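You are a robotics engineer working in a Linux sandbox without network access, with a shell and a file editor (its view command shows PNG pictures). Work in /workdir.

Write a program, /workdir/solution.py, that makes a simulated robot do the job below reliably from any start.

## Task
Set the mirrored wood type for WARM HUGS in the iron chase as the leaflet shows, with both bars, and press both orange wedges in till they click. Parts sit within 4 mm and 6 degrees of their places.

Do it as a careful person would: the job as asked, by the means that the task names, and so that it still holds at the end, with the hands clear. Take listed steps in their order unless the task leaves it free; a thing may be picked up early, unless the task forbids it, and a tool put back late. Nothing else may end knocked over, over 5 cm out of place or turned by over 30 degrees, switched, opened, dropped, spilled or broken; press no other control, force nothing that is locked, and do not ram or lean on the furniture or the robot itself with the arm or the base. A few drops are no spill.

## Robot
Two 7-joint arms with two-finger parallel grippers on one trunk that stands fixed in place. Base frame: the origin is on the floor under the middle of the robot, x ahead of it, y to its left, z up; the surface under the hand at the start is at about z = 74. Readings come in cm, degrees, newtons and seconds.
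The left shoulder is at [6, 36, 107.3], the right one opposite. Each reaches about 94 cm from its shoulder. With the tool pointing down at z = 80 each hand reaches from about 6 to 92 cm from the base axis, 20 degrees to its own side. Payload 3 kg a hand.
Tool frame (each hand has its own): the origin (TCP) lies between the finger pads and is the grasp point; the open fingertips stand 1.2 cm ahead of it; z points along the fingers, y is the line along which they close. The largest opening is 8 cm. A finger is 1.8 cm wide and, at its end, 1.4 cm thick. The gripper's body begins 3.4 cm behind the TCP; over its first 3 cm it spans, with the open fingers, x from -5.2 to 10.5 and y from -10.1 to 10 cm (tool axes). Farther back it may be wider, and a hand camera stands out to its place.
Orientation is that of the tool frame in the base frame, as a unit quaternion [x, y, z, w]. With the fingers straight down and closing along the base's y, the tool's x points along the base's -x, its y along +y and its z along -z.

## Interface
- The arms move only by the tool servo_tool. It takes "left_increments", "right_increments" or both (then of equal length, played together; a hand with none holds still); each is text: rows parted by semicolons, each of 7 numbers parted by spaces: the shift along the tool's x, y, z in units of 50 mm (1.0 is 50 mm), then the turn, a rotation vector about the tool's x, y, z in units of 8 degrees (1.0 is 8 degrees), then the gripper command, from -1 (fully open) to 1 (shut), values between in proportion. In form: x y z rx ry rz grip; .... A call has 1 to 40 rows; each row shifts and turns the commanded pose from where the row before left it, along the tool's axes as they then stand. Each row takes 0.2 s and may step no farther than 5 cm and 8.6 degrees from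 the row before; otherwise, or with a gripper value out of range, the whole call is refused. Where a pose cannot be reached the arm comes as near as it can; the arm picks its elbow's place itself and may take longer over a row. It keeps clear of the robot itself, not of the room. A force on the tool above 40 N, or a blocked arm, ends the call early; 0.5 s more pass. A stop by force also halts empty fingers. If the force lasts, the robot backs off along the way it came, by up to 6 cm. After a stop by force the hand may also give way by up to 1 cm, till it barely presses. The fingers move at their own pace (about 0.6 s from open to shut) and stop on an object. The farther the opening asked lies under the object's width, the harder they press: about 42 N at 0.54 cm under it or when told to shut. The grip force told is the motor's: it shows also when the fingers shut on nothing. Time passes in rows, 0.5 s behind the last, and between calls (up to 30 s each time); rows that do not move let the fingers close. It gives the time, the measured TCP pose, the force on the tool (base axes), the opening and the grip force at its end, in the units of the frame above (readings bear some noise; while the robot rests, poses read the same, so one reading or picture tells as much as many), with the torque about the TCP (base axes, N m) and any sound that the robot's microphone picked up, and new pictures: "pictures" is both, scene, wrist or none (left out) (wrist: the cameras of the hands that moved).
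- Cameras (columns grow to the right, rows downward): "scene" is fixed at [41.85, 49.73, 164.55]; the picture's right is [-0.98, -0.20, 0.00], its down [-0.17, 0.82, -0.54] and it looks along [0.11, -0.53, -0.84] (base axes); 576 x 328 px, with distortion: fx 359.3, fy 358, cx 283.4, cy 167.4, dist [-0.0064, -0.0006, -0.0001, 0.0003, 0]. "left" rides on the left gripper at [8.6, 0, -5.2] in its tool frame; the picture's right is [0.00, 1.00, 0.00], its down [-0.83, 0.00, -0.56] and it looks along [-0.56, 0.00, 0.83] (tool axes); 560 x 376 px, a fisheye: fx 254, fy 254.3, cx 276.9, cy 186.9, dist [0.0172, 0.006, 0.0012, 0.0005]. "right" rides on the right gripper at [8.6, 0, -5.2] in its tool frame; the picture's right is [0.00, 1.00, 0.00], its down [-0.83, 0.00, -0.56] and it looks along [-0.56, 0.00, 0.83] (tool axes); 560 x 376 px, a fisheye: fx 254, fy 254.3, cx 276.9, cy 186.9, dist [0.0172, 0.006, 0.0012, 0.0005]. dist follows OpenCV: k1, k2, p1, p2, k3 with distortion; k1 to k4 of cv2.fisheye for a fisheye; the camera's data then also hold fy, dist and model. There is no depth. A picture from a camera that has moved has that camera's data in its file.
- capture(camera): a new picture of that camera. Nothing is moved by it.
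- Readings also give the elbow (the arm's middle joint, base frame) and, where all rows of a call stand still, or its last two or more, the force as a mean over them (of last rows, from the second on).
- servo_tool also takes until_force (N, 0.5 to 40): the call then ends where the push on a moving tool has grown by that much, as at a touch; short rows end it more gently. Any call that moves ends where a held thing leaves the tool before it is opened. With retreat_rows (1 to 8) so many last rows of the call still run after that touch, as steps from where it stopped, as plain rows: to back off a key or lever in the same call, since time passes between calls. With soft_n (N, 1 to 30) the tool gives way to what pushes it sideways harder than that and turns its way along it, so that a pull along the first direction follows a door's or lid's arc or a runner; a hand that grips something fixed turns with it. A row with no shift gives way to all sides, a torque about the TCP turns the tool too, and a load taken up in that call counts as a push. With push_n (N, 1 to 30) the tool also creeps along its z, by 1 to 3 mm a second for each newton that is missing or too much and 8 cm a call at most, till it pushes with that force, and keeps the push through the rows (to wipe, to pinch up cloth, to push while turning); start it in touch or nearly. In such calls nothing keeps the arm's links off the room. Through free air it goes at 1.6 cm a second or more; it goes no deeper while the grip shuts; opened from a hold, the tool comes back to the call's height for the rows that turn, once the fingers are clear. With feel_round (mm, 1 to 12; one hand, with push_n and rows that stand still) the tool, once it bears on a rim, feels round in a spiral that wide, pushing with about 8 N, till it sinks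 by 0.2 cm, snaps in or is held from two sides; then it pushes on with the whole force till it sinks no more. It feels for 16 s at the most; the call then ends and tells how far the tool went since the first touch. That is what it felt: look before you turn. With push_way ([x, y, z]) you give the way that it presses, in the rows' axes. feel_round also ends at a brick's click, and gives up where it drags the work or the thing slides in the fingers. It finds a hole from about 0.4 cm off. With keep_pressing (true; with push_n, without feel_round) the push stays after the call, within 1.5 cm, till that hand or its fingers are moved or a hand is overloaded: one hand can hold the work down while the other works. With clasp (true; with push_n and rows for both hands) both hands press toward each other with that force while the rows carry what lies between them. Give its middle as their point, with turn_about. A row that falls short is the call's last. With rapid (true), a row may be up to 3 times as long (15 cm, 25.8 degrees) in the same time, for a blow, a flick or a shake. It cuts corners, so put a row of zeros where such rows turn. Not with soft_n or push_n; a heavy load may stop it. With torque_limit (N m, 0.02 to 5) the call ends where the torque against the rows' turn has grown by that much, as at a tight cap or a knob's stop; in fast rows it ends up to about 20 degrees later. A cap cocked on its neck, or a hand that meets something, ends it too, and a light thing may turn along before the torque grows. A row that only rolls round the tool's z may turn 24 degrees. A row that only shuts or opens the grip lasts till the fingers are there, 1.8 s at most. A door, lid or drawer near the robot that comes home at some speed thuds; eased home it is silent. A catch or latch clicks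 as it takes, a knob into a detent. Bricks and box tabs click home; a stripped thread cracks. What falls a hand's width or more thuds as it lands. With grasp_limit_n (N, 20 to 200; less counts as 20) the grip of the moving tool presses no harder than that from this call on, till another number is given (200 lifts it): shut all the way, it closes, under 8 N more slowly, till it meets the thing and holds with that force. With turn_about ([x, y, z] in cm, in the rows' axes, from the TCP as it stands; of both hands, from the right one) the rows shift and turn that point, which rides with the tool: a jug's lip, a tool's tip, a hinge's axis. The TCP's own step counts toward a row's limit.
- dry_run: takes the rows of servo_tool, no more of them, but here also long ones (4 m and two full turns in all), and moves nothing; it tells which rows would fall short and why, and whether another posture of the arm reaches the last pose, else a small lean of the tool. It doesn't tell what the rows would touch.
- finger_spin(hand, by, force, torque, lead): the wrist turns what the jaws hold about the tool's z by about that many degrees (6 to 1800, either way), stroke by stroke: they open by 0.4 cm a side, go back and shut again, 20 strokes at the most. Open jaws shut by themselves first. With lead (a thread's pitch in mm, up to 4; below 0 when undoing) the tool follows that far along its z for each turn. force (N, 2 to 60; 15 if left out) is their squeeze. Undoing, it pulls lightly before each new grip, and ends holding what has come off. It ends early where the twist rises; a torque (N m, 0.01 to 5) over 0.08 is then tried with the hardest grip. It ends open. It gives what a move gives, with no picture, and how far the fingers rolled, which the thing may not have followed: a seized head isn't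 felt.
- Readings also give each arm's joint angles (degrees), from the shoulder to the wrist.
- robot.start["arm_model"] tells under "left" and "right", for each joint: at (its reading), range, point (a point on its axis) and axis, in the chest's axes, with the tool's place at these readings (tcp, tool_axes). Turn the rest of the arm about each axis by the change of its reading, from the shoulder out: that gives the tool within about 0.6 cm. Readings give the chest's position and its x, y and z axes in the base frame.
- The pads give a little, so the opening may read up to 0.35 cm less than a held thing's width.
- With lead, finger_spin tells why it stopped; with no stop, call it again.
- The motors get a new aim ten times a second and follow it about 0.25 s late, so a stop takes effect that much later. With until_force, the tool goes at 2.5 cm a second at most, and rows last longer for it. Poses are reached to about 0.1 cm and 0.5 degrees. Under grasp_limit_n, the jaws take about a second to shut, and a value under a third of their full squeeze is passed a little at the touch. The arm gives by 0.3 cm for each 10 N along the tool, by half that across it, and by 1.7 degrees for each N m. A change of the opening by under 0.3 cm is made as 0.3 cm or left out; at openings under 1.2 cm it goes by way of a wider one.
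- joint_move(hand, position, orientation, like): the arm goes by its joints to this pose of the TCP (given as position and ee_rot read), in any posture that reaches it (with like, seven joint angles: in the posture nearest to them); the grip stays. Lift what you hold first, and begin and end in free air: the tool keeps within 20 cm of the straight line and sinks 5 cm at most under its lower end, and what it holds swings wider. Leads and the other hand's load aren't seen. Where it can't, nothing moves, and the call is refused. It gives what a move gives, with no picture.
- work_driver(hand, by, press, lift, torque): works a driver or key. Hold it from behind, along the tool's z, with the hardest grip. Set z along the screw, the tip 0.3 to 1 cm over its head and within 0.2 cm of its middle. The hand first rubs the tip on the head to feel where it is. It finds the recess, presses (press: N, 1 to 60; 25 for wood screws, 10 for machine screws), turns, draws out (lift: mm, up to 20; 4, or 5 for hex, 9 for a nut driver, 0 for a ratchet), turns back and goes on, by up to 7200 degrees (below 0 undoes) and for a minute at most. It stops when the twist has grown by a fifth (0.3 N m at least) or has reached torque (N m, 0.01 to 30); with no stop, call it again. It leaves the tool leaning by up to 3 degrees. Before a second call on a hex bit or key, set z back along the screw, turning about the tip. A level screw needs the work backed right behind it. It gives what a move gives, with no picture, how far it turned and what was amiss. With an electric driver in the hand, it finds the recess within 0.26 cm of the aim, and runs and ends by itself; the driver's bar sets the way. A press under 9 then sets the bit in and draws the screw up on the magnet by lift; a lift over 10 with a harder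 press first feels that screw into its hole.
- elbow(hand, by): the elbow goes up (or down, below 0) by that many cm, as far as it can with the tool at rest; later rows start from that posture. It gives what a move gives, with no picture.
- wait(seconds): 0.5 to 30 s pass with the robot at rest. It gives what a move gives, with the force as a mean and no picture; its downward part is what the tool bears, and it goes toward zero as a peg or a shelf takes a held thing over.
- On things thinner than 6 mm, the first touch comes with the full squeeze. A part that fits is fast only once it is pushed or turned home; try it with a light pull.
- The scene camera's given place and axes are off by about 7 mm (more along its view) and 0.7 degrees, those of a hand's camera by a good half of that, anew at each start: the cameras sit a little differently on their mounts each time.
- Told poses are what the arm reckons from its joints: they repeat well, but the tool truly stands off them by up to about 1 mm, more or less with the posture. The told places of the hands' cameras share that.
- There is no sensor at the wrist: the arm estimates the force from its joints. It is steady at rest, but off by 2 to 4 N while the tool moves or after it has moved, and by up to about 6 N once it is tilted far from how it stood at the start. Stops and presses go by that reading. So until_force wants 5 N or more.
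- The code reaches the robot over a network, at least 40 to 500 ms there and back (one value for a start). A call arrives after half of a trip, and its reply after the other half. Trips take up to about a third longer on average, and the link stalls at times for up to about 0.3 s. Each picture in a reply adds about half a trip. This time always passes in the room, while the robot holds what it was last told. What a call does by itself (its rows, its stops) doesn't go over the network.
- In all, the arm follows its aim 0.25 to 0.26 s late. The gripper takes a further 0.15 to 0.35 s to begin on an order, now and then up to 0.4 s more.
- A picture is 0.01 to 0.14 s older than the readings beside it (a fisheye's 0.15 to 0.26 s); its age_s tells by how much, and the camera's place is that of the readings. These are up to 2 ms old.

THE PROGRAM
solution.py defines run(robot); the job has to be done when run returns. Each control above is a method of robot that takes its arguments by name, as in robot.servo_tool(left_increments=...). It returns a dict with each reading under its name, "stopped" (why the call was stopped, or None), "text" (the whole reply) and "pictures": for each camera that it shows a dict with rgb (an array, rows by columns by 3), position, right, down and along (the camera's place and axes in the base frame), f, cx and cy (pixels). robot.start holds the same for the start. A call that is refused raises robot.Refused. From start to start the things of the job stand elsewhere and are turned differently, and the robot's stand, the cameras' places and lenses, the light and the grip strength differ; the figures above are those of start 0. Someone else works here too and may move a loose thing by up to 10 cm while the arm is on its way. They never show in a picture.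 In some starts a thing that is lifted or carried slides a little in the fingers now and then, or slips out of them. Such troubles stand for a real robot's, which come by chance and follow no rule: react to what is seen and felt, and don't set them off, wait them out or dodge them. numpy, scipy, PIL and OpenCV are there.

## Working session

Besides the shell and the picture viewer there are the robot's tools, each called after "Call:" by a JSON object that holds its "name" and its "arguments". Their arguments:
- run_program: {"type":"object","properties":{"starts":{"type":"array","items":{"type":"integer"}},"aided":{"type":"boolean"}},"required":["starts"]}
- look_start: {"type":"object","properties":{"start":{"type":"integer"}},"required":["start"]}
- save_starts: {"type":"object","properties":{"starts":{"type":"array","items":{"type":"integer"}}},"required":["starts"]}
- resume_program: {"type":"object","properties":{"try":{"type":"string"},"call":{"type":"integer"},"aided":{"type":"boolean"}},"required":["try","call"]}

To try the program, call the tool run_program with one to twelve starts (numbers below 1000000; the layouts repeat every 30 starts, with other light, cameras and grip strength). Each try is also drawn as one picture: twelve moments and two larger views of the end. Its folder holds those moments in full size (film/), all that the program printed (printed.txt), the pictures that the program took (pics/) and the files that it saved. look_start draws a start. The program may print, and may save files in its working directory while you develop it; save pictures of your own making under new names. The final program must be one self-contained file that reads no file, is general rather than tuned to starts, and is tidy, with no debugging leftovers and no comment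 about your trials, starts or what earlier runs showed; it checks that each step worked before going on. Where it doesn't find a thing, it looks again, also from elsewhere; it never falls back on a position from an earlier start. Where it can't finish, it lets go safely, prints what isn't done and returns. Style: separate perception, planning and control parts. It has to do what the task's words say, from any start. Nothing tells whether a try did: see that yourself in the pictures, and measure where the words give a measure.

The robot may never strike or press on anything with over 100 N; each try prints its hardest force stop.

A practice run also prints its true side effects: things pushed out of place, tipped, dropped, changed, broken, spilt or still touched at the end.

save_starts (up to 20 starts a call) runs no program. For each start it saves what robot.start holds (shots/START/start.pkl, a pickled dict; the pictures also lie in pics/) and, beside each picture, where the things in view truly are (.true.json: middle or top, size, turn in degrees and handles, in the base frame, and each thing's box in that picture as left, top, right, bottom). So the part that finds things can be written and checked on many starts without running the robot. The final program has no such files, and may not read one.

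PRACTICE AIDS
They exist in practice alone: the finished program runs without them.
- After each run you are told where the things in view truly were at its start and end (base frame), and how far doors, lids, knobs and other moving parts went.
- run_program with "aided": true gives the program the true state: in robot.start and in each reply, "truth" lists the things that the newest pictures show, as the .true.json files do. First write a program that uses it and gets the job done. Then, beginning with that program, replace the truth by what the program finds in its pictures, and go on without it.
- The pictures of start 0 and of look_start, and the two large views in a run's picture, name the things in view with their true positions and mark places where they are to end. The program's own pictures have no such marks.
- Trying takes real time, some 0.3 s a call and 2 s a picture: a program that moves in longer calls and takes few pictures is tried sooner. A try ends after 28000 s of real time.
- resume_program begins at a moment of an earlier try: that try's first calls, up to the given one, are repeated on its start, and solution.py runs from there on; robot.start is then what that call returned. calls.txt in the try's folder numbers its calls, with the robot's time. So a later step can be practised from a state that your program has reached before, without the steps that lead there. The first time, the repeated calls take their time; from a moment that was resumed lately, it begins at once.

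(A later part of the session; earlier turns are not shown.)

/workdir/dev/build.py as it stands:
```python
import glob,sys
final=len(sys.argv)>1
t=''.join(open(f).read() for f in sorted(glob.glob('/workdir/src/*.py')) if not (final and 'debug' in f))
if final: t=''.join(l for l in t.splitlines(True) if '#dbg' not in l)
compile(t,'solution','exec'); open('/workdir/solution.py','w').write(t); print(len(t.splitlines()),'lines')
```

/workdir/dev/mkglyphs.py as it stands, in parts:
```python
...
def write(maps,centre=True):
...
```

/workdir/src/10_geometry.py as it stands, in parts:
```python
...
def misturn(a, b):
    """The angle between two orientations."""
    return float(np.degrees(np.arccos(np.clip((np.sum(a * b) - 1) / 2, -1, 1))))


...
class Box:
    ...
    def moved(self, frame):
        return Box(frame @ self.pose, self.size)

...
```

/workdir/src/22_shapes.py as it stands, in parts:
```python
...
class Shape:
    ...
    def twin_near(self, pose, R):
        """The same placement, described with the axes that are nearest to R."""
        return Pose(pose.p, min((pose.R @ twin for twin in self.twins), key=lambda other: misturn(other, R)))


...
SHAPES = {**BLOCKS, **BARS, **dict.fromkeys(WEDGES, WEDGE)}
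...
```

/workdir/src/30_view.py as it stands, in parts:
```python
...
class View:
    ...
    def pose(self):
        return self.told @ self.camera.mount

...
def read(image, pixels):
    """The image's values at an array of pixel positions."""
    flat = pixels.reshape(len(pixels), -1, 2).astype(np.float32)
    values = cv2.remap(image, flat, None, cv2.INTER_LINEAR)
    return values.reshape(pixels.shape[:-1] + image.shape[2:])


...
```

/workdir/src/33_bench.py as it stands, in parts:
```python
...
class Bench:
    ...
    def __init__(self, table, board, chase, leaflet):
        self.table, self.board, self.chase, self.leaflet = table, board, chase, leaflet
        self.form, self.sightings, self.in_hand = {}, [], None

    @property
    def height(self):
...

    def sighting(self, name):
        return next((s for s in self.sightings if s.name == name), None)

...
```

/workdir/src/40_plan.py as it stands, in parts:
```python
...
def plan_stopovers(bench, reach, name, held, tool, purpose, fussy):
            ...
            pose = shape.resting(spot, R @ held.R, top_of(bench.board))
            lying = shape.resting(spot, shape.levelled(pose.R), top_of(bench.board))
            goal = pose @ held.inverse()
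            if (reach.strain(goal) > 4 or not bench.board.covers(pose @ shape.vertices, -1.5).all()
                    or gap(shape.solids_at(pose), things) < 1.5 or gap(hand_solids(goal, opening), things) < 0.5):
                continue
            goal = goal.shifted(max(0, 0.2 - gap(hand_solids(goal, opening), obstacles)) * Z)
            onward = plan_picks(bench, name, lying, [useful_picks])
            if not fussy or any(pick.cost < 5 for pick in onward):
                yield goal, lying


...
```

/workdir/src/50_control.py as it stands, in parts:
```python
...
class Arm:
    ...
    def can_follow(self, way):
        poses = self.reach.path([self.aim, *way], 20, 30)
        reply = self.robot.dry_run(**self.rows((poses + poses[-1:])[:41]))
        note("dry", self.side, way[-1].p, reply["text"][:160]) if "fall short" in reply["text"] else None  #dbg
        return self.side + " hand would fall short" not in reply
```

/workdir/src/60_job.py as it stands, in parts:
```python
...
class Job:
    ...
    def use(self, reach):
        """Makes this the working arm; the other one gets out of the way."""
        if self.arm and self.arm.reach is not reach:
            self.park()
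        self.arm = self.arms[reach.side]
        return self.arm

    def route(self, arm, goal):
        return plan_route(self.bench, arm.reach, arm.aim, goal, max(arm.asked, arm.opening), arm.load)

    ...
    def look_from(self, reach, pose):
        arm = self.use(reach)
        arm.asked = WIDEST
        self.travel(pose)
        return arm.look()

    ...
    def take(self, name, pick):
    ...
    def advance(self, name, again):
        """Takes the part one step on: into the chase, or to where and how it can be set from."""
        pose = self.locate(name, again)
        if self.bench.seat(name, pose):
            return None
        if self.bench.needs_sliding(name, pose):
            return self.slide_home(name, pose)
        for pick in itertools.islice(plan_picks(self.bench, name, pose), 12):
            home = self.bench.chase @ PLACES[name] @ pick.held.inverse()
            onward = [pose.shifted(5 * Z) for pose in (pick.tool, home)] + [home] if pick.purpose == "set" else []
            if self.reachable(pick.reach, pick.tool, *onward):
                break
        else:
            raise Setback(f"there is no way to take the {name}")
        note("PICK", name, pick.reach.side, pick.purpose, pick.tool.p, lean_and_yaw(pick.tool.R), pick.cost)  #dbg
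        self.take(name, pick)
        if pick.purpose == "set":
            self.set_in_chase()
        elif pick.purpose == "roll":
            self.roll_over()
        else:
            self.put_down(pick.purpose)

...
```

```bash
cd /workdir; cat > dev/lg.sh <<'E'
#!/bin/bash
grep -v '    \. ' /workdir/runs/$1/log.txt | grep -v ' view ' | cut -c1-${2:-190}
E
chmod +x dev/lg.sh; dev/lg.sh 013_start0 260 | head -24; dev/lg.sh 013_start3 | grep -v chase | sed -n '14,200p'
```

```text
  49.0 calibrated right [60.31 -1.95 75.05] 0.81 [0.13 0.12 0.04] [ 0.16 -0.16  0.15]
  72.9 calibrated left [60.33 -2.04 75.05] 0.87 [-0.2   0.59 -0.39] [-0.17 -0.09 -0.29]
  99.0 BENCH [55.75 -2.   74.35] [35.  71.5  0.6] [60.33 -2.04 75.05] [('reglet', 0.91), ('H', 0.91), ('M', 0.87), ('left wedge', 0.91), ('heart', 0.91), ('A', 0.88), ('G', 0.78), ('right wedge', 0.89), ('snowflake', 0.86), ('R', 0.85), ('foot stick', 0.9), ('
 118.7 SIGHT heart 1.03 15.54 [71.11 19.45 75.69] 173.80 0.01 vs truth [ 0.01 -0.05 -0.01] yaw -0.2 tilt 0/0 [1.03, 0.77, 0.73]
 118.7 PICK heart left set [71.11 19.45 77.14] ([ 0.    0.01 -0.  ] 173.80) 1.69
 130.5 HOLD heart 0.98 [-0.07  0.09 -0.03] [ 0.21 -0.02 -0.  ] vs truth [ 0.1  -0.13 -0.  ] yaw -0.3 tilt 0/0
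 130.5 chase [ 0.01 -0.03 -0.01] 0.21 0.87
 142.3 chase [-0.04 -0.04 -0.01] 0.15 0.83
 142.3 SET heart 0.99 [0.02 0.01 0.01] [ 0.13  0.05 -0.39] vs truth [ 0.01 -0.09 -0.03] yaw -0.2 tilt 0/0
 146.1 SIGHT M 1.00 15.31 [43.21  0.13 75.7 ] 116.79 0.01 vs truth [ 0.01 -0.07 -0.  ] yaw -0.2 tilt 0/0 [1.0]
 146.1 PICK M left move [43.21  0.13 77.05] ([-0.01 -0.01  0.  ] -153.21) 50.00
 154.0 HOLD M 0.91 [ 0.    0.   -0.06] [-0.06  0.38 -0.01] vs truth [-0.03 -0.03  0.11] yaw -0.2 tilt 0/0
 161.6 dry right [47.75 -2.   82.2 ] right hand would fall short: row 2, 3, 4, 5 (row 2: the arm would meet the other arm; short by 1.7 cm and 2.0 degrees; no clear posture reaches the last pose fr
 161.6 dry right [47.75 -2.   82.2 ] right hand would fall short: row 2, 3, 4, 5 (row 2: the arm would meet the other arm; short by 0.6 cm and 0.0 degrees; no clear posture reaches the last pose fr
 161.6 dry right [47.75 -2.   82.2 ] right hand would fall short: row 3, 4, 5 (row 3: the arm would meet the other arm; short by 11.4 cm and 2.0 degrees; no clear posture reaches the last pose from
 161.6 dry right [46.45 -3.06 81.98] right hand would fall short: row 3, 4, 5 (row 3: the arm would meet the other arm; short by 13.7 cm and 17.0 degrees; no clear posture reaches the last pose fro
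 161.6 dry right [47.75 -2.   82.2 ] right hand would fall short: row 3, 4, 5 (row 3: the arm would meet the other arm; short by 14.9 cm and 27.0 degrees; no clear posture reaches the last pose fro
 161.6 dry right [46.45 -3.06 81.98] right hand would fall short: row 3, 4, 5 (row 3: the arm would meet the other arm; short by 11.5 cm and 7.0 degrees; no clear posture reaches the last pose from
 161.6 dry right [47.75 -2.   82.2 ] right hand would fall short: row 5, 6, 7, 8 (row 5: the arm would meet the other arm; short by 6.2 cm and 23.0 degrees; no clear posture reaches the last pose f
 161.6 dry right [47.75 -2.   82.2 ] right hand would fall short: row 3, 4, 5 (row 3: the arm would meet the other arm; short by 13.3 cm and 12.0 degrees; no clear posture reaches the last pose fro
 161.6 dry right [47.75 -2.   82.2 ] right hand would fall short: row 5, 6, 7, 8, 9 (row 5: the arm would meet the other arm; short by 2.5 cm and 11.0 degrees; no clear posture reaches the last pos
 161.6 dry right [46.45 -3.06 81.98] right hand would fall short: row 3, 4, 5 (row 3: the arm would meet the other arm; short by 13.1 cm and 6.0 degrees; no clear posture reaches the last pose from
 161.6 dry right [47.75 -2.   82.2 ] right hand would fall short: row 4, 5, 6, 7 (row 4: the arm would meet the other arm; short by 2.9 cm and 9.0 degrees; no clear posture reaches the last pose fr
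 161.6 dry right [47.75 -2.   82.2 ] right hand would fall short: row 3, 4, 5 (row 3: the arm would meet the other arm; short by 11.3 cm and 18.0 degrees; no clear posture reaches the last pose fro
 184.4 SET M 0.94 [-0.03 -0.15  0.01] [ 0.1  -0.06  0.13] vs truth [-0.03 -0.11 -0.02] yaw 0.0 tilt 0/0
 190.9 SIGHT R 0.91 15.71 [ 47.78 -22.29  75.68] 109.12 0.01 vs truth [-0.02  0.01 -0.02] yaw -0.9 tilt 0/0 [0.91, 0.81]
 190.9 PICK R right set [ 47.78 -22.29  77.13] ([-0.01 -0.    0.  ] -70.88) 4.19
 203.5 HOLD R 0.91 [ 0.04  0.05 -0.06] [0.08 0.4  0.08] vs truth [-0.05  0.02  0.07] yaw -0.2 tilt 1/1
 214.8 SET R 1.00 [-0.01  0.1   0.  ] [-0.1  -0.06  0.23] vs truth [-0.07  0.09 -0.04] yaw -0.2 tilt 0/0
 222.6 SIGHT A 1.00 15.49 [81.99 32.7  75.07] 139.42 0.00 vs truth [-0.01 -0.1  -0.03] yaw -0.6 tilt 0/0 [1.0]
 222.6 PICK A left move [81.99 32.7  76.42] ([ 0. -0.  0.] -40.58) 51.87
 229.9 HOLD A 0.88 [-0.02 -0.01 -0.08] [-0.07 -0.28  0.02] vs truth [ 0.08 -0.08  0.08] yaw -0.6 tilt 0/0
 243.1 SIGHT A 0.98 15.35 [72.77 26.86 75.68] 90.10 0.00 vs truth [-0.03 -0.04 -0.02] yaw 0.1 tilt 0/0 [0.98]
 243.1 PICK A left set [72.77 26.86 77.13] ([-0.  0.  0.] 90.10) 3.29
 256.5 HOLD A 0.95 [-0.01  0.01 -0.04] [-0.11  0.14 -0.05] vs truth [-0.01 -0.12 -0.02] yaw -0.0 tilt 0/0
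 268.0 SET A 1.00 [-0.05 -0.03  0.01] [ 0.06 -0.08 -0.35] vs truth [-0.07 -0.09 -0.03] yaw -0.5 tilt 0/0
 276.0 SIGHT W 1.01 15.50 [ 72.43 -15.57  75.68] 42.72 0.01 vs truth [-0.07  0.03 -0.02] yaw -0.3 tilt 0/0 [1.01]
 276.0 PICK W right move [ 72.43 -15.57  77.03] ([ 0.   -0.01  0.  ] -47.28) 50.00
 287.1 SETBACK W stopped in row 3 (right hand): the held thing left the tool; the commanded pose is now the measured one
 291.8 SIGHT W 0.87 15.18 [ 72.52 -16.12  75.68] 37.24 0.00 vs truth [ 0.02  0.08 -0.02] yaw -0.8 tilt 0/0 [0.87]
 291.8 PICK W right move [ 72.52 -16.12  77.03] ([-0.  0.  0.] 127.24) 50.00
 301.6 SETBACK W stopped in row 1 (right hand): the held thing left the tool; the commanded pose is now the measured one
 307.2 SIGHT W 0.99 15.28 [ 72.44 -15.81  75.68] 41.12 0.02 vs truth [-0.06 -0.01 -0.02] yaw -0.9 tilt 0/0 [0.99]
 307.2 PICK W right move [ 72.44 -15.81  77.03] ([ 0.   -0.02  0.  ] 131.12) 50.00
 316.0 HOLD W 0.94 [ 0.08  0.06 -0.12] [ 0.08 -0.07  0.2 ] vs truth [-0.08  0.    0.07] yaw -0.1 tilt 0/0
 327.0 SIGHT W 0.97 15.58 [ 68.82 -11.22  75.68] 30.17 0.02 vs truth [-0.08 -0.02 -0.02] yaw 0.2 tilt 0/0 [0.97]
 327.0 PICK W right set [ 68.82 -11.22  77.13] ([ 0.01 -0.01  0.  ] -149.83) 3.36
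 338.5 HOLD W 0.78 [ 0.04  0.04 -0.05] [ 0.09  0.15 -0.09] vs truth [-0.06 -0.01  0.04] yaw 0.3 tilt 0/0
 352.6 SET W 0.98 [0.01 0.03 0.02] [-0.13 -0.07 -0.09] vs truth [-0.05  0.08 -0.02] yaw -0.3 tilt 0/0
 359.5 SIGHT reglet 0.75 13.61 [50.59 25.94 75.48] 48.74 0.01 vs truth [0.09 0.04 0.08] yaw -0.3 tilt 0/0 [0.75, 0.48]
 359.5 PICK reglet left set [50.59 25.94 76.88] ([-0.  0.  0.] 48.74) 0.00
 370.6 HOLD reglet 0.72 [ 0.06  0.08 -0.  ] [ 0.23 -0.28  0.01] vs truth [-0.03 -0.12  0.03] yaw -0.1 tilt 1/1
 397.8 SET reglet 0.59 [-0.02  0.    0.01] [-0.09 -0.15 -0.04] vs truth [ 0.03 -0.03  0.08] yaw -0.1 tilt 0/0
 402.7 SIGHT snowflake 0.97 15.51 [44.88 15.95 75.68] -121.83 0.00 vs truth [-0.02 -0.05 -0.02] yaw -0.8 tilt 0/0 [0.97, 0.96, 0.86, 0.86, 0.86]
 402.7 PICK snowflake left set [44.88 15.95 77.28] ([-0. -0.  0.] -121.83) 0.00
 412.6 HOLD snowflake 0.86 [-0.05  0.01  0.02] [ 0.06  0.41 -0.12] vs truth [ 0.   -0.13  0.03] yaw -0.1 tilt 0/0
 423.8 SET snowflake 0.95 [-0.1  -0.01 -0.01] [-0.02 -0.16 -0.76] vs truth [-0.05 -0.06 -0.03] yaw -0.1 tilt 0/0
 432.2 SIGHT S 1.02 18.77 [ 71.77 -16.46  75.67] 172.82 0.01 vs truth [-0.03  0.14 -0.03] yaw -0.2 tilt 0/0 [1.02, 0.96]
 432.2 PICK S right set [ 71.77 -16.46  77.27] ([-0.   -0.01  0.  ] -7.18) 1.30
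 441.8 HOLD S 0.94 [ 0.02  0.   -0.1 ] [0.09 1.02 0.08] vs truth [-0.09 -0.02  0.15] yaw -0.8 tilt 1/0
 453.1 SET S 0.97 [-0.07 -0.17 -0.01] [-0.08 -0.14  1.65] vs truth [-0.1   0.13 -0.03] yaw -0.7 tilt 0/0
 460.7 SIGHT G 1.02 15.42 [71.53 20.28 75.68] 109.27 0.01 vs truth [ 0.03 -0.02 -0.02] yaw -0.7 tilt 0/0 [1.02]
 460.7 PICK G left move [71.53 20.28 77.03] ([-0. -0.  0.] 19.27) 50.00
 467.6 HOLD G 0.95 [-0.    0.07 -0.09] [ 0.29  0.84 -0.21] vs truth [0.06 0.02 0.1 ] yaw 0.5 tilt 1/0
 483.2 SIGHT G 1.02 15.32 [66.69 16.8  75.68] 150.29 0.02 vs truth [-0.11 -0.   -0.02] yaw 0.3 tilt 0/0 [1.02]
 483.2 PICK G left set [66.69 16.8  77.28] ([ 0.   -0.02  0.  ] 150.29) 3.72
 494.0 HOLD G 0.89 [ 0.07 -0.04 -0.09] [ 0.03 -0.44 -0.11] vs truth [-0.03 -0.09  0.12] yaw -0.4 tilt 0/0
 505.4 SET G 0.95 [-0.05 -0.25  0.  ] [-0.02 -0.12 -0.95] vs truth [-0.03 -0.07 -0.02] yaw -0.1 tilt 0/0
 509.8 SIGHT U 0.99 15.42 [76.72 15.66 75.68] -90.15 0.01 vs truth [ 0.02 -0.04 -0.02] yaw 0.9 tilt 0/0 [0.99]
 509.8 PICK U left move [76.72 15.66 77.03] ([-0.01  0.01  0.  ] -0.15) 50.61
 517.2 HOLD U 0.90 [-0.04  0.02 -0.01] [ 0.26  0.4  -0.12] vs truth [ 0.03 -0.08 -0.  ] yaw -0.0 tilt 0/0
 528.5 SIGHT U 0.94 15.48 [72.74 16.78 75.68] -89.89 0.01 vs truth [ 0.04 -0.12 -0.02] yaw 0.1 tilt 0/0 [0.94]
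 528.5 PICK U left set [72.74 16.78 77.28] ([-0.01 -0.    0.  ] -89.89) 0.00
 537.0 HOLD U 0.87 [-0.1   0.01  0.06] [ 0.14  0.26 -0.09] vs truth [-0.06 -0.15 -0.  ] yaw 0.0 tilt 1/0
 548.5 SET U 0.92 [-0.08 -0.06 -0.01] [ 0.08 -0.14  0.34] vs truth [-0.07 -0.   -0.02] yaw 0.2 tilt 0/0
 552.6 SIGHT H 0.95 15.30 [78.23 38.49 75.68] 103.02 0.01 vs truth [ 0.03 -0.11 -0.02] yaw 0.0 tilt 0/0 [0.95, 0.95]
 552.6 PICK H left set [78.23 38.5  77.28] ([-0.01 -0.    0.  ] -76.98) 0.23
 563.5 HOLD H 0.85 [ 0.    0.02 -0.02] [ 0.11  1.   -0.13] vs truth [ 0.01 -0.12  0.07] yaw -0.2 tilt 1/0
 574.4 SET H 0.84 [-0.14 -0.1  -0.01] [ 0.09 -0.12 -2.47] vs truth [-0.   -0.08 -0.02] yaw -0.6 tilt 0/0
 581.2 SIGHT fir 0.95 15.46 [ 64.93 -31.65  75.68] -175.59 0.00 vs truth [ 0.03  0.05 -0.02] yaw -0.6 tilt 0/0 [0.95]
 581.2 PICK fir right set [ 64.93 -31.65  77.28] ([ 0. -0.  0.] 4.41) 0.00
 591.4 HOLD fir 0.81 [ 0.04  0.01 -0.07] [0.09 0.97 0.01] vs truth [-0.06  0.06  0.06] yaw -0.4 tilt 1/1
 604.9 SET fir 0.89 [-0.05 -0.1  -0.  ] [ 0.   -0.11  2.39] vs truth [0.03 0.02 0.  ] yaw 0.1 tilt 0/0
 607.9 SIGHT foot stick 0.90 13.13 [47.79 -6.13 75.48] 72.65 0.00 vs truth [0.09 0.27 0.08] yaw -0.4 tilt 0/0 [0.9, 0.49]
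 607.9 PICK foot stick right set [47.79 -6.13 76.88] ([ 0. -0.  0.] 72.65) 0.61
 616.9 HOLD foot stick 0.85 [0.31 0.05 0.02] [ 0.09 -0.71 -0.04] vs truth [-0.05 -0.01 -0.01] yaw -0.4 tilt 1/1
 643.2 SET foot stick 0.87 [-0.   -0.06 -0.  ] [ 0.01 -0.1   0.06] vs truth [-0.07 -0.02  0.09] yaw -0.0 tilt 0/0
 651.8 SET heart 0.98 [ 0.02 -0.03  0.01] [ 0.02 -0.15 -0.11] vs truth [-0.03 -0.05 -0.04] yaw -0.0 tilt 0/0
 651.8 SET M 0.93 [ 0.   -0.03  0.01] [ 0.02 -0.14 -0.19] vs truth [-0.04 -0.05 -0.04] yaw -0.1 tilt 0/0
 651.8 SET R 0.92 [-0.01 -0.04  0.01] [ 0.02 -0.14 -0.45] vs truth [-0.05 -0.06 -0.04] yaw -0.3 tilt 0/0
 651.8 SET A 0.96 [-0.02 -0.06  0.01] [ 0.02 -0.14 -0.17] vs truth [-0.05 -0.08 -0.04] yaw -0.1 tilt 0/0
 651.8 SET W 0.95 [-0.02 -0.05  0.01] [ 0.01 -0.15 -0.23] vs truth [-0.05 -0.07 -0.03] yaw -0.1 tilt 0/0
 651.8 SET snowflake 0.90 [-0.02  0.02 -0.  ] [ 0.01 -0.14 -0.44] vs truth [-0.07 -0.01 -0.04] yaw -0.3 tilt 0/0
 651.8 SET S 0.90 [ 0.   -0.01 -0.  ] [ 0.02 -0.14 -0.22] vs truth [-0.04 -0.09 -0.04] yaw -0.1 tilt 0/0
 651.8 SET G 0.90 [-0.02 -0.02 -0.  ] [ 0.02 -0.14 -0.95] vs truth [-0.06 -0.1  -0.04] yaw -0.8 tilt 0/0
 651.8 SET U 0.90 [-0.04 -0.01 -0.  ] [ 0.02 -0.14 -0.25] vs truth [-0.07 -0.1  -0.04] yaw -0.1 tilt 0/0
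 651.8 SET H 0.88 [-0.03 -0.05 -0.  ] [ 0.02 -0.15 -0.08] vs truth [-0.06 -0.13 -0.04] yaw 0.0 tilt 0/0
 651.8 SET fir 0.97 [-0.04 -0.18 -0.01] [ 0.02 -0.14 -0.12] vs truth [-0.06 -0.11 -0.04] yaw -0.0 tilt 0/0
 656.5 SIGHT left wedge 0.95 15.36 [59.78 37.09 75.42] -130.54 90.76 vs truth [-0.02 -0.01  0.12] yaw 0.5 tilt 91/90 [0.95, 0.94, 0.88, 0.88, 0.79]
 656.5 PICK left wedge left move [59.78 37.1  76.42] ([-0.75 -0.36  0.  ] -40.54) 50.00
 664.2 HOLD left wedge 0.66 [ 0.07  0.02 -0.02] [-0.1   0.29  0.11] vs truth [-0.08  0.07  0.07] yaw 0.4 tilt 90/90
 680.4 SIGHT left wedge 0.87 15.26 [58.73 30.68 75.34] 119.71 90.00 vs truth [ 0.03 -0.02  0.04] yaw -0.3 tilt 90/90 [0.87, 0.71, 0.66, 0.64, 0.64]
 680.4 PICK left wedge left tip [59.53 31.13 76.26] ([-24.78  43.42   0.  ] 29.71) 0.00
 688.9 HOLD left wedge 0.86 [-0.01  0.01 -0.04] [ 0.09  2.26 -0.08] vs truth [0.05 0.03 0.06] yaw -0.0 tilt 92/90
 701.7 SIGHT left wedge 0.90 15.27 [58.64 24.71 75.64] -90.16 0.00 vs truth [0.04 0.01 0.04] yaw -0.2 tilt 0/0 [0.9, 0.9, 0.68, 0.68, 0.61]
 701.7 PICK left wedge left set [58.64 24.71 77.19] ([-0. -0.  0.] -0.16) 0.00
 710.7 HOLD left wedge 0.60 [ 0.09 -0.03 -0.08] [ 0.06 -0.31 -0.05] vs truth [-0.08 -0.07  0.15] yaw 0.1 tilt 0/0
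 719.3 SET left wedge 0.79 [0.09 0.13 0.02] [-0.2  -2.6   0.22] vs truth [ 0.21  0.07 -0.09] yaw 0.3 tilt 3/0
 727.8 SIGHT right wedge 0.96 15.47 [ 64.85 -23.69  75.34] -124.11 90.00 vs truth [-0.05  0.01  0.04] yaw -0.1 tilt 90/90 [0.96, 0.72, 0.66, 0.66, 0.65]
 727.8 PICK right wedge right move [ 64.85 -23.69  76.34] ([ 0.  0. -0.] 145.89) 50.00
 735.5 HOLD right wedge 0.77 [ 0.05  0.02 -0.04] [-0.01 -0.97  0.04] vs truth [-0.03  0.1   0.04] yaw -0.2 tilt 89/90
 747.2 SIGHT right wedge 0.96 15.39 [ 62.73 -17.23  75.34] 119.83 90.00 vs truth [-0.07  0.07  0.04] yaw -0.2 tilt 90/90 [0.96, 0.71, 0.67, 0.65, 0.65]
 747.2 PICK right wedge right tip [ 63.53 -16.77  76.26] ([-24.87  43.37   0.  ] 29.83) 2.65
 755.6 HOLD right wedge 0.83 [-0.25  0.01  0.09] [ 0.04  7.59 -0.03] vs truth [ 0.08 -0.   -0.21] yaw -0.1 tilt 98/90
 768.7 SIGHT right wedge 0.88 15.60 [ 60.3  -13.2   75.63] 90.49 0.01 vs truth [-0.    0.1   0.03] yaw 0.5 tilt 0/0 [0.88, 0.88, 0.67, 0.67, 0.62]
 768.7 PICK right wedge right set [ 60.3  -13.2   77.18] ([-0.   -0.01  0.  ] 0.49) 0.00
 777.3 HOLD right wedge 0.61 [0.03 0.04 0.12] [ 0.12  0.22 -0.12] vs truth [-0.12  0.07  0.09] yaw 0.0 tilt 0/0
 785.4 SET right wedge 0.74 [ 0.08 -0.09 -0.01] [ 0.02 -0.09  1.1 ] vs truth [ 0.07 -0.03 -0.1 ] yaw -0.0 tilt 0/0
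 793.6 SET heart 0.98 [ 0.   -0.03  0.01] [ 0.02 -0.11  0.1 ] vs truth [-0.02 -0.01 -0.07] yaw 0.2 tilt 0/0
 793.6 SET M 0.93 [-0.01 -0.03  0.01] [ 0.02 -0.12  0.04] vs truth [-0.02 -0.02 -0.07] yaw 0.1 tilt 0/0
 793.6 SET R 0.92 [-0.   -0.04  0.01] [ 0.02 -0.12 -0.35] vs truth [-0.01 -0.03 -0.07] yaw -0.3 tilt 0/0
 793.6 SET A 0.95 [-0.02 -0.07  0.01] [ 0.02 -0.12 -0.07] vs truth [-0.02 -0.05 -0.07] yaw 0.0 tilt 0/0
 793.6 SET W 0.95 [-0.03 -0.06  0.01] [ 0.01 -0.12 -0.02] vs truth [-0.03 -0.05 -0.06] yaw 0.1 tilt 0/0
 793.6 SET snowflake 0.91 [-0.04  0.03 -0.  ] [ 0.02 -0.12 -0.22] vs truth [-0.05  0.03 -0.07] yaw -0.1 tilt 0/0
 793.6 SET S 0.91 [-0.01 -0.01 -0.  ] [ 0.02 -0.12 -0.82] vs truth [-0.02 -0.05 -0.07] yaw -0.7 tilt 0/0
 793.6 SET G 0.90 [-0.03 -0.03 -0.  ] [ 0.02 -0.12 -1.  ] vs truth [-0.04 -0.07 -0.07] yaw -0.9 tilt 0/0
 793.6 SET U 0.89 [-0.04 -0.02 -0.  ] [ 0.02 -0.12 -0.15] vs truth [-0.05 -0.06 -0.07] yaw -0.1 tilt 0/0
 793.6 SET H 0.88 [-0.04 -0.06 -0.  ] [ 0.02 -0.12 -0.12] vs truth [-0.03 -0.1  -0.06] yaw -0.0 tilt 0/0
 793.6 SET fir 0.98 [-0.04 -0.2  -0.01] [ 0.02 -0.12 -0.16] vs truth [-0.03 -0.09 -0.07] yaw -0.1 tilt 0/0
 793.6 SET left wedge 0.79 [-0.06  0.05 -0.01] [ 0.02 -0.11  0.49] vs truth [ 0.02  0.05 -0.12] yaw 0.6 tilt 0/0
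 793.6 SET right wedge 0.88 [-0.08 -0.07 -0.01] [ 0.02 -0.11  0.54] vs truth [-0.08 -0.07 -0.12] yaw -0.4 tilt 0/0
 807.1 PRESSED left wedge [-3.5  0.  10.6] [ 0.04 -0.05  0.05] ['snap']
 829.0 PRESSED right wedge [-5.   3.2 17.5] [0.09 0.06 0.06] ['snap', 'snap']
 838.7 SET heart 0.98 [ 0.02 -0.01  0.01] [ 0.03 -0.15 -0.13] vs truth [ 0.02  0.01 -0.06] yaw -0.0 tilt 0/0
 838.7 SET M 0.92 [ 0.01 -0.03  0.01] [ 0.03 -0.15  0.06] vs truth [ 0.01 -0.01 -0.06] yaw 0.2 tilt 0/0
 838.7 SET R 0.91 [-0.   -0.03  0.01] [ 0.03 -0.15 -0.33] vs truth [ 0.01 -0.01 -0.06] yaw -0.2 tilt 0/0
 838.7 SET A 0.93 [-0.   -0.06  0.01] [ 0.03 -0.15 -0.36] vs truth [ 0.01 -0.04 -0.06] yaw -0.2 tilt 0/0
 838.7 SET W 0.95 [-0.01 -0.06  0.01] [ 0.02 -0.15 -0.23] vs truth [ 0.01 -0.05 -0.06] yaw -0.1 tilt 0/0
 838.7 SET snowflake 0.90 [-0.02  0.03 -0.  ] [ 0.02 -0.15 -0.26] vs truth [-0.03  0.04 -0.06] yaw -0.1 tilt 0/0
 838.7 SET S 0.93 [-0.01  0.   -0.  ] [ 0.03 -0.14 -0.36] vs truth [-0.    0.06 -0.06] yaw -0.2 tilt 0/0
 838.7 SET G 0.89 [-0.02 -0.02 -0.  ] [ 0.03 -0.15 -0.68] vs truth [-0.02  0.04 -0.06] yaw -0.5 tilt 0/0
 838.7 SET U 0.89 [-0.04 -0.02 -0.  ] [ 0.03 -0.15 -0.55] vs truth [-0.02  0.04 -0.06] yaw -0.4 tilt 0/0
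 838.7 SET H 0.89 [-0.03 -0.06 -0.  ] [ 0.02 -0.15 -0.03] vs truth [-0.01  0.   -0.06] yaw 0.1 tilt 0/0
 838.7 SET fir 0.97 [-0.03 -0.2  -0.01] [ 0.03 -0.14 -0.19] vs truth [ 0.   -0.09 -0.06] yaw -0.1 tilt 0/0
 838.7 SET left wedge 0.79 [-0.1   0.02  0.02] [-1.18  1.47  0.08] vs truth [0.   0.02 0.02] yaw 0.2 tilt 2/0
 838.7 SET right wedge 0.84 [-0.09 -0.07 -0.01] [ 0.03 -0.14  0.3 ] vs truth [-0.07 -0.07 -0.01] yaw -0.6 tilt 0/0
```

```bash
cd /workdir && awk '$1>275 && $1<320' runs/013_start3/log.txt | cut -c1-200; echo; grep -B14 -A12 SETBACK runs/013_start9/log.txt | cut -c1-200; dev/lg.sh 013_start0 200 | grep -v dry | sed -n '11,24p'; dev/lg.sh 013_start0 420 | grep dry | awk '$1>162' | head -5
```

```text
 275.2    . r [ 72.43 -15.66  82.18] [-0.01 -0.04 -0.17] 0.4 F [-0.3 -1.8 -1. ] w 7.99    
 276.0    . r [ 72.42 -15.7   82.03] [-0.   -0.02 -0.02] 0.3 F [-0.4 -1.4 -1.8] w 7.99    
 276.0 view 43 right
 276.0 SIGHT W 1.01 15.50 [ 72.43 -15.57  75.68] 42.72 0.01 vs truth [-0.07  0.03 -0.02] yaw -0.3 tilt 0/0 [1.01]
 276.0 PICK W right move [ 72.43 -15.57  77.03] ([ 0.   -0.01  0.  ] -47.28) 50.00
 282.0    . r [ 72.43 -15.57  79.23] [0.09 0.04 0.15] 0.2 F [-0.8 -1.9 -0.6] w 5.81    
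 283.8    . r [ 72.43 -15.57  77.03] [-0.07 -0.12 -0.12] 0.4 F [-0.1 -0.9  1. ] w 5.81 8   
 285.9    . r [ 72.43 -15.57  77.03] [-0.07 -0.11 -0.11] 0.4 F [-0.1 -1.1  1.1] w 3.92    
 287.1    . r [ 72.43 -15.57  81.03] [-0.1  -0.03 -0.19] 0.3 F [-0.4 -1.1 -1.6] w 2.94  stopped in row 3 (right hand): the held thing left the tool; the commanded pose is now the measured one  
 287.1 SETBACK W stopped in row 3 (right hand): the held thing left the tool; the commanded pose is now the measured one
 287.9    . r [ 72.33 -15.6   80.84] [0.01 0.01 0.02] 0.0 F [-0.7 -1.4 -1.5] w 4.94    
 289.1    . r [ 72.33 -15.6   82.84] [ 0.05  0.01 -0.04] 0.0 F [-1.6 -0.9 -0.8] w 4.94    
 291.1    . r [ 72.4  -15.49  82.18] [-0.01  0.01  0.  ] 0.3 F [-0.8 -0.4 -1.1] w 7.99    
 291.8    . r [ 72.4  -15.48  82.18] [-0.02  0.    0.02] 0.3 F [-0.8 -0.6 -1.1] w 7.99    
 291.8 view 44 right
 291.8 SIGHT W 0.87 15.18 [ 72.52 -16.12  75.68] 37.24 0.00 vs truth [ 0.02  0.08 -0.02] yaw -0.8 tilt 0/0 [0.87]
 291.8 PICK W right move [ 72.52 -16.12  77.03] ([-0.  0.  0.] 127.24) 50.00
 297.1    . r [ 72.52 -16.12  79.23] [-0.05  0.02  0.02] 0.2 F [-0.7 -0.7 -0.9] w 5.81    
 298.9    . r [ 72.52 -16.12  77.03] [-0.   -0.01  0.05] 0.1 F [ 1.   0.7 -0.6] w 5.81 8   
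 300.1    . r [ 72.52 -16.12  77.03] [-0.   -0.02  0.05] 0.1 F [ 1.   0.7 -0.6] w 3.92    
 301.2    . r [ 72.52 -16.12  81.03] [ 0.04  0.01 -0.04] 0.0 F [-0.5 -1.3 -1.3] w 4.00    
 301.6    . r [ 72.53 -16.12  81.02] [0.04 0.02 0.01] 0.0 F [-1.  -0.4 -1.3] w 2.94  stopped in row 1 (right hand): the held thing left the tool; the commanded pose is now the measured one  
 301.6 SETBACK W stopped in row 1 (right hand): the held thing left the tool; the commanded pose is now the measured one
 302.7    . r [ 72.57 -16.1   81.03] [0.   0.   0.01] 0.0 F [-1.  -0.5 -1.4] w 4.94    
 303.8    . r [ 72.57 -16.1   83.03] [-0.03  0.01 -0.01] 0.0 F [ 0.9 -0.5 -1.6] w 4.94    
 306.4    . r [ 72.57 -16.08  82.18] [0.02 0.03 0.  ] 0.2 F [-1.1 -1.6 -0.4] w 7.99    
 307.2    . r [ 72.58 -16.07  82.18] [0.01 0.02 0.  ] 0.1 F [-1.1 -1.8 -0.2] w 7.99    
 307.2 view 45 right
 307.2 SIGHT W 0.99 15.28 [ 72.44 -15.81  75.68] 41.12 0.02 vs truth [-0.06 -0.01 -0.02] yaw -0.9 tilt 0/0 [0.99]
 307.2 PICK W right move [ 72.44 -15.81  77.03] ([ 0.   -0.02  0.  ] 131.12) 50.00
 310.1    . r [ 72.44 -15.81  79.23] [-0.    0.02 -0.03] 0.2 F [-1.6 -1.9 -1.1] w 5.81    
 311.8    . r [ 72.44 -15.81  77.03] [-0.   -0.01 -0.05] 0.2 F [-1.1 -1.8 -0.4] w 5.81 8   
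 314.1    . r [ 72.44 -15.81  77.03] [ 0.01 -0.01 -0.02] 0.2 F [-1.1 -1.7 -1. ] w 3.92    
 315.3    . r [ 72.44 -15.81  81.03] [-0.02  0.   -0.03] 0.2 F [-0.1 -1.  -0.6] w 3.92    
 316.0    . r [ 72.44 -15.81  81.02] [-0.02  0.   -0.04] 0.2 F [-0.1 -0.9 -0.6] w 3.92    
 316.0 view 46 right
 316.0 HOLD W 0.94 [ 0.08  0.06 -0.12] [ 0.08 -0.07  0.2 ] vs truth [-0.08  0.    0.07] yaw -0.1 tilt 0/0
 317.7    . r [ 68.77 -11.16  79.39] [-0.   -0.03 -0.05] 0.3 F [ 0.  -0.7 -1. ] w 3.92    

 479.2 chase [ 0.    0.04 -0.  ] 0.11 0.90
 479.2 SET H 0.83 [-0.05 -0.17  0.15] [-8.24  0.11 -0.41] vs truth [ 0.02 -0.31  0.1 ] yaw -0.3 tilt 8/0
 481.1    . l [59.37  3.77 83.6 ] [-0.02 -0.01  0.05] 0.2 F [ 2.2 -1.   1.6] w 7.98    
 482.1    . l [59.37  3.76 83.61] [-0.04 -0.03  0.01] 0.2 F [ 1.1 -1.1  0.9] w 7.98    
 482.1 view 60 left
 482.1 SIGHT H 0.82 15.91 [59.31  3.82 76.04] 89.80 0.01 vs truth [ 0.01 -0.08 -0.06] yaw -0.2 tilt 0/0 [0.82, 0.81]
 486.7    . l [42.1   5.55 82.14] [-0.04  0.01 -0.03] 0.3 F [ 1.6 -0.6  1.6] w 7.98    
 487.7    . l [42.08  5.56 82.12] [ 0.01  0.01 -0.  ] 0.2 F [ 1.5 -0.6  1.5] w 7.98    
 487.7 view 61 left
 487.7 SIGHT fir 0.99 16.48 [42.04  5.6  75.64] -170.54 0.01 vs truth [-0.06 -0.1  -0.06] yaw 0.5 tilt 0/0 [0.99]
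 487.7 PICK fir left set [42.04  5.6  77.24] ([-0.    0.01  0.  ] -170.54) 0.00
 490.6    . l [42.04  5.6  79.44] [ 0.04 -0.02  0.05] 0.2 F [0.8 1.3 1.5] w 5.38    
 492.5    . l [42.04  5.6  77.24] [ 0.03 -0.04  0.03] 0.2 F [0.8 0.  0.9] w 5.38 8   
 493.9    . l [42.04  5.6  77.24] [ 0.03 -0.04  0.04] 0.2 F [0.7 0.  0.8] w 2.78    
 493.9 SETBACK fir the fingers missed the fir
 495.2    . l [42.04  5.6  77.24] [ 0.03 -0.04  0.04] 0.2 F [0.9 0.  0.9] w 3.38    
 496.8    . l [42.04  5.6  82.99] [-0.04 -0.    0.02] 0.2 F [-0.5  0.1  1.8] w 3.38    
 499.1    . l [42.04  5.6  82.14] [-0.01 -0.01  0.03] 0.2 F [0.  0.5 1.8] w 7.96    
 500.0    . l [42.03  5.6  82.15] [ 0.01 -0.01  0.01] 0.2 F [0.1 0.6 1.6] w 7.96    
 500.0 view 62 left
 500.0 SIGHT fir 1.03 21.74 [47.06  7.87 75.64] -171.04 0.01 vs truth [-0.04 -0.13 -0.06] yaw -0.0 tilt 0/0 [1.03]
 500.0 PICK fir left set [47.06  7.87 77.24] ([ 0.01 -0.01  0.  ] -171.04) 0.00
 503.4    . l [47.06  7.87 79.44] [ 0.06 -0.03 -0.04] 0.3 F [ 0.5  0.9 -0.4] w 5.36    
 505.4    . l [47.06  7.87 77.24] [ 0.03 -0.02  0.02] 0.2 F [1.9 0.3 1.8] w 5.36 8   
 507.4    . l [47.06  7.87 77.24] [ 0.03 -0.01  0.03] 0.3 F [2.  0.4 1.9] w 3.51    
 508.7    . l [47.06  7.87 80.99] [0.01 0.   0.07] 0.2 F [ 2.5 -1.2 -0.4] w 3.51    
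 511.5    . l [59.13  1.09 80.99] [-0.02 -0.1   0.02] 0.2 F [0.6 0.3 0. ] w 3.51    
 146.1 PICK M left move [43.21  0.13 77.05] ([-0.01 -0.01  0.  ] -153.21) 50.00
 154.0 HOLD M 0.91 [ 0.    0.   -0.06] [-0.06  0.38 -0.01] vs truth [-0.03 -0.03  0.11] yaw -0.2 tilt 0/0
 168.5 SIGHT M 0.95 15.45 [47.83 -1.98 75.7 ] 120.10 0.01 vs truth [ 0.03 -0.08 -0.  ] yaw 0.1 tilt 0/0 [0.95]
 168.5 PICK M left move [47.83 -1.98 77.05] ([-0.01 -0.    0.  ] -149.90) 50.40
 179.2 HOLD M 0.93 [-0.06  0.03 -0.02] [0.03 0.46 0.04] vs truth [-0.03 -0.02  0.06] yaw 0.1 tilt 0/0
 193.9 SIGHT M 0.93 15.49 [47.82 -1.99 75.69] 120.18 0.00 vs truth [ 0.02 -0.09 -0.01] yaw 0.2 tilt 0/0 [0.93]
 193.9 PICK M left move [47.82 -1.99 77.04] ([-0. -0.  0.] -149.82) 50.40
 204.5 HOLD M 0.92 [-0.04  0.   -0.09] [-0.05  0.41  0.  ] vs truth [ 0.03 -0.02  0.14] yaw 0.2 tilt 0/0
 218.5 SIGHT M 0.94 15.54 [47.8  -1.98 75.69] 119.79 0.01 vs truth [ 0.1  -0.08 -0.01] yaw -0.2 tilt 0/0 [0.94]
 218.5 PICK M left move [47.8  -1.98 77.04] ([-0.01 -0.01  0.  ] -150.21) 50.40
 229.1 HOLD M 0.92 [-0.03  0.03 -0.05] [-0.02  0.44  0.13] vs truth [ 0.04 -0.04  0.05] yaw -0.3 tilt 0/0
 243.1 SIGHT M 0.94 15.40 [47.81 -2.04 75.7 ] 119.66 0.01 vs truth [ 0.01 -0.04 -0.  ] yaw -0.3 tilt 0/0 [0.94]
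 243.1 PICK M left move [47.81 -2.04 77.05] ([-0.01 -0.01  0.  ] -150.34) 50.41
 254.1 HOLD M 0.93 [-0.02  0.01 -0.03] [-0.17  0.61  0.05] vs truth [ 0.06 -0.01  0.07] yaw -0.4 tilt 1/0
 168.5 dry right [64.09  1.71 77.51] right hand would fall short: row 3, 4, 5, 6, 7, 8, 9, 10, 11, 12, 13 (row 3: the arm would meet the other arm; short by 14.7 cm and 27.0 degrees; no clear postu
 168.5 dry right [47.83 -1.98 77.05] right hand would fall short: row 3, 4, 5 (row 3: the arm would meet the other arm; short by 12.3 cm and 3.0 degrees; no clear posture reaches the last pose from
 168.5 dry right [47.83 -1.98 77.05] right hand would fall short: row 4, 5, 6 (row 4: the arm would meet the other arm; short by 11.1 cm and 25.0 degrees; no clear posture reaches the last pose fro
 186.5 dry right [47.75 -2.   82.2 ] right hand would fall short: row 2, 3, 4, 5 (row 2: the arm would meet the other arm; short by 1.5 cm and 2.0 degrees; no clear posture reaches the last pose fr
 186.5 dry right [47.75 -2.   82.2 ] right hand would fall short: row 2, 3, 4, 5 (row 2: the arm would meet the other arm; short by 0.5 cm and 0.0 degrees; no clear posture reaches the last pose fr
```

```bash
cd /workdir && python - <<'E'
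p='src/60_job.py'; t=open(p).read()
t=t.replace('''        arm = self.arms[reach.side]
        way = self.route(arm, goal)
        return bool(way) and arm.can_follow([*way, *onward])
''','''        arm = self.use(reach)
        way = self.route(arm, goal)
        return bool(way) and arm.can_follow([*way, *onward])
''')
t=t.replace('''        self.take(name, pick)
        if pick.purpose == "set":''','''        if pick.purpose == "move":
            self.bench.awkward.append((name, pose))
        self.take(name, pick)
        if pick.purpose == "set":''')
open(p,'w').write(t)
p='src/33_bench.py'; t=open(p).read()
t=t.replace('''        self.form, self.sightings, self.in_hand = {}, [], None
''','''        self.form, self.sightings, self.in_hand = {}, [], None
        self.awkward = []
''')
t=t.replace('''    def sighting(self, name):''','''    def was_awkward(self, name, pose):
        """Whether the part has lain like this before and had to be moved."""
        return any(other == name and np.linalg.norm(pose.p - before.p) < 5
                   and misturn(SHAPES[name].twin_near(pose, before.R).R, before.R) < 20 for other, before in self.awkward)

    def sighting(self, name):''')
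open(p,'w').write(t)
p='src/40_plan.py'; t=open(p).read()
t=t.replace('''            if not fussy or any(pick.cost < 5 for pick in onward):''','''            if not fussy or (not bench.was_awkward(name, lying) and any(pick.cost < 5 for pick in onward)):''')
open(p,'w').write(t)
E
python dev/build.py
```

```text
2015 lines
```

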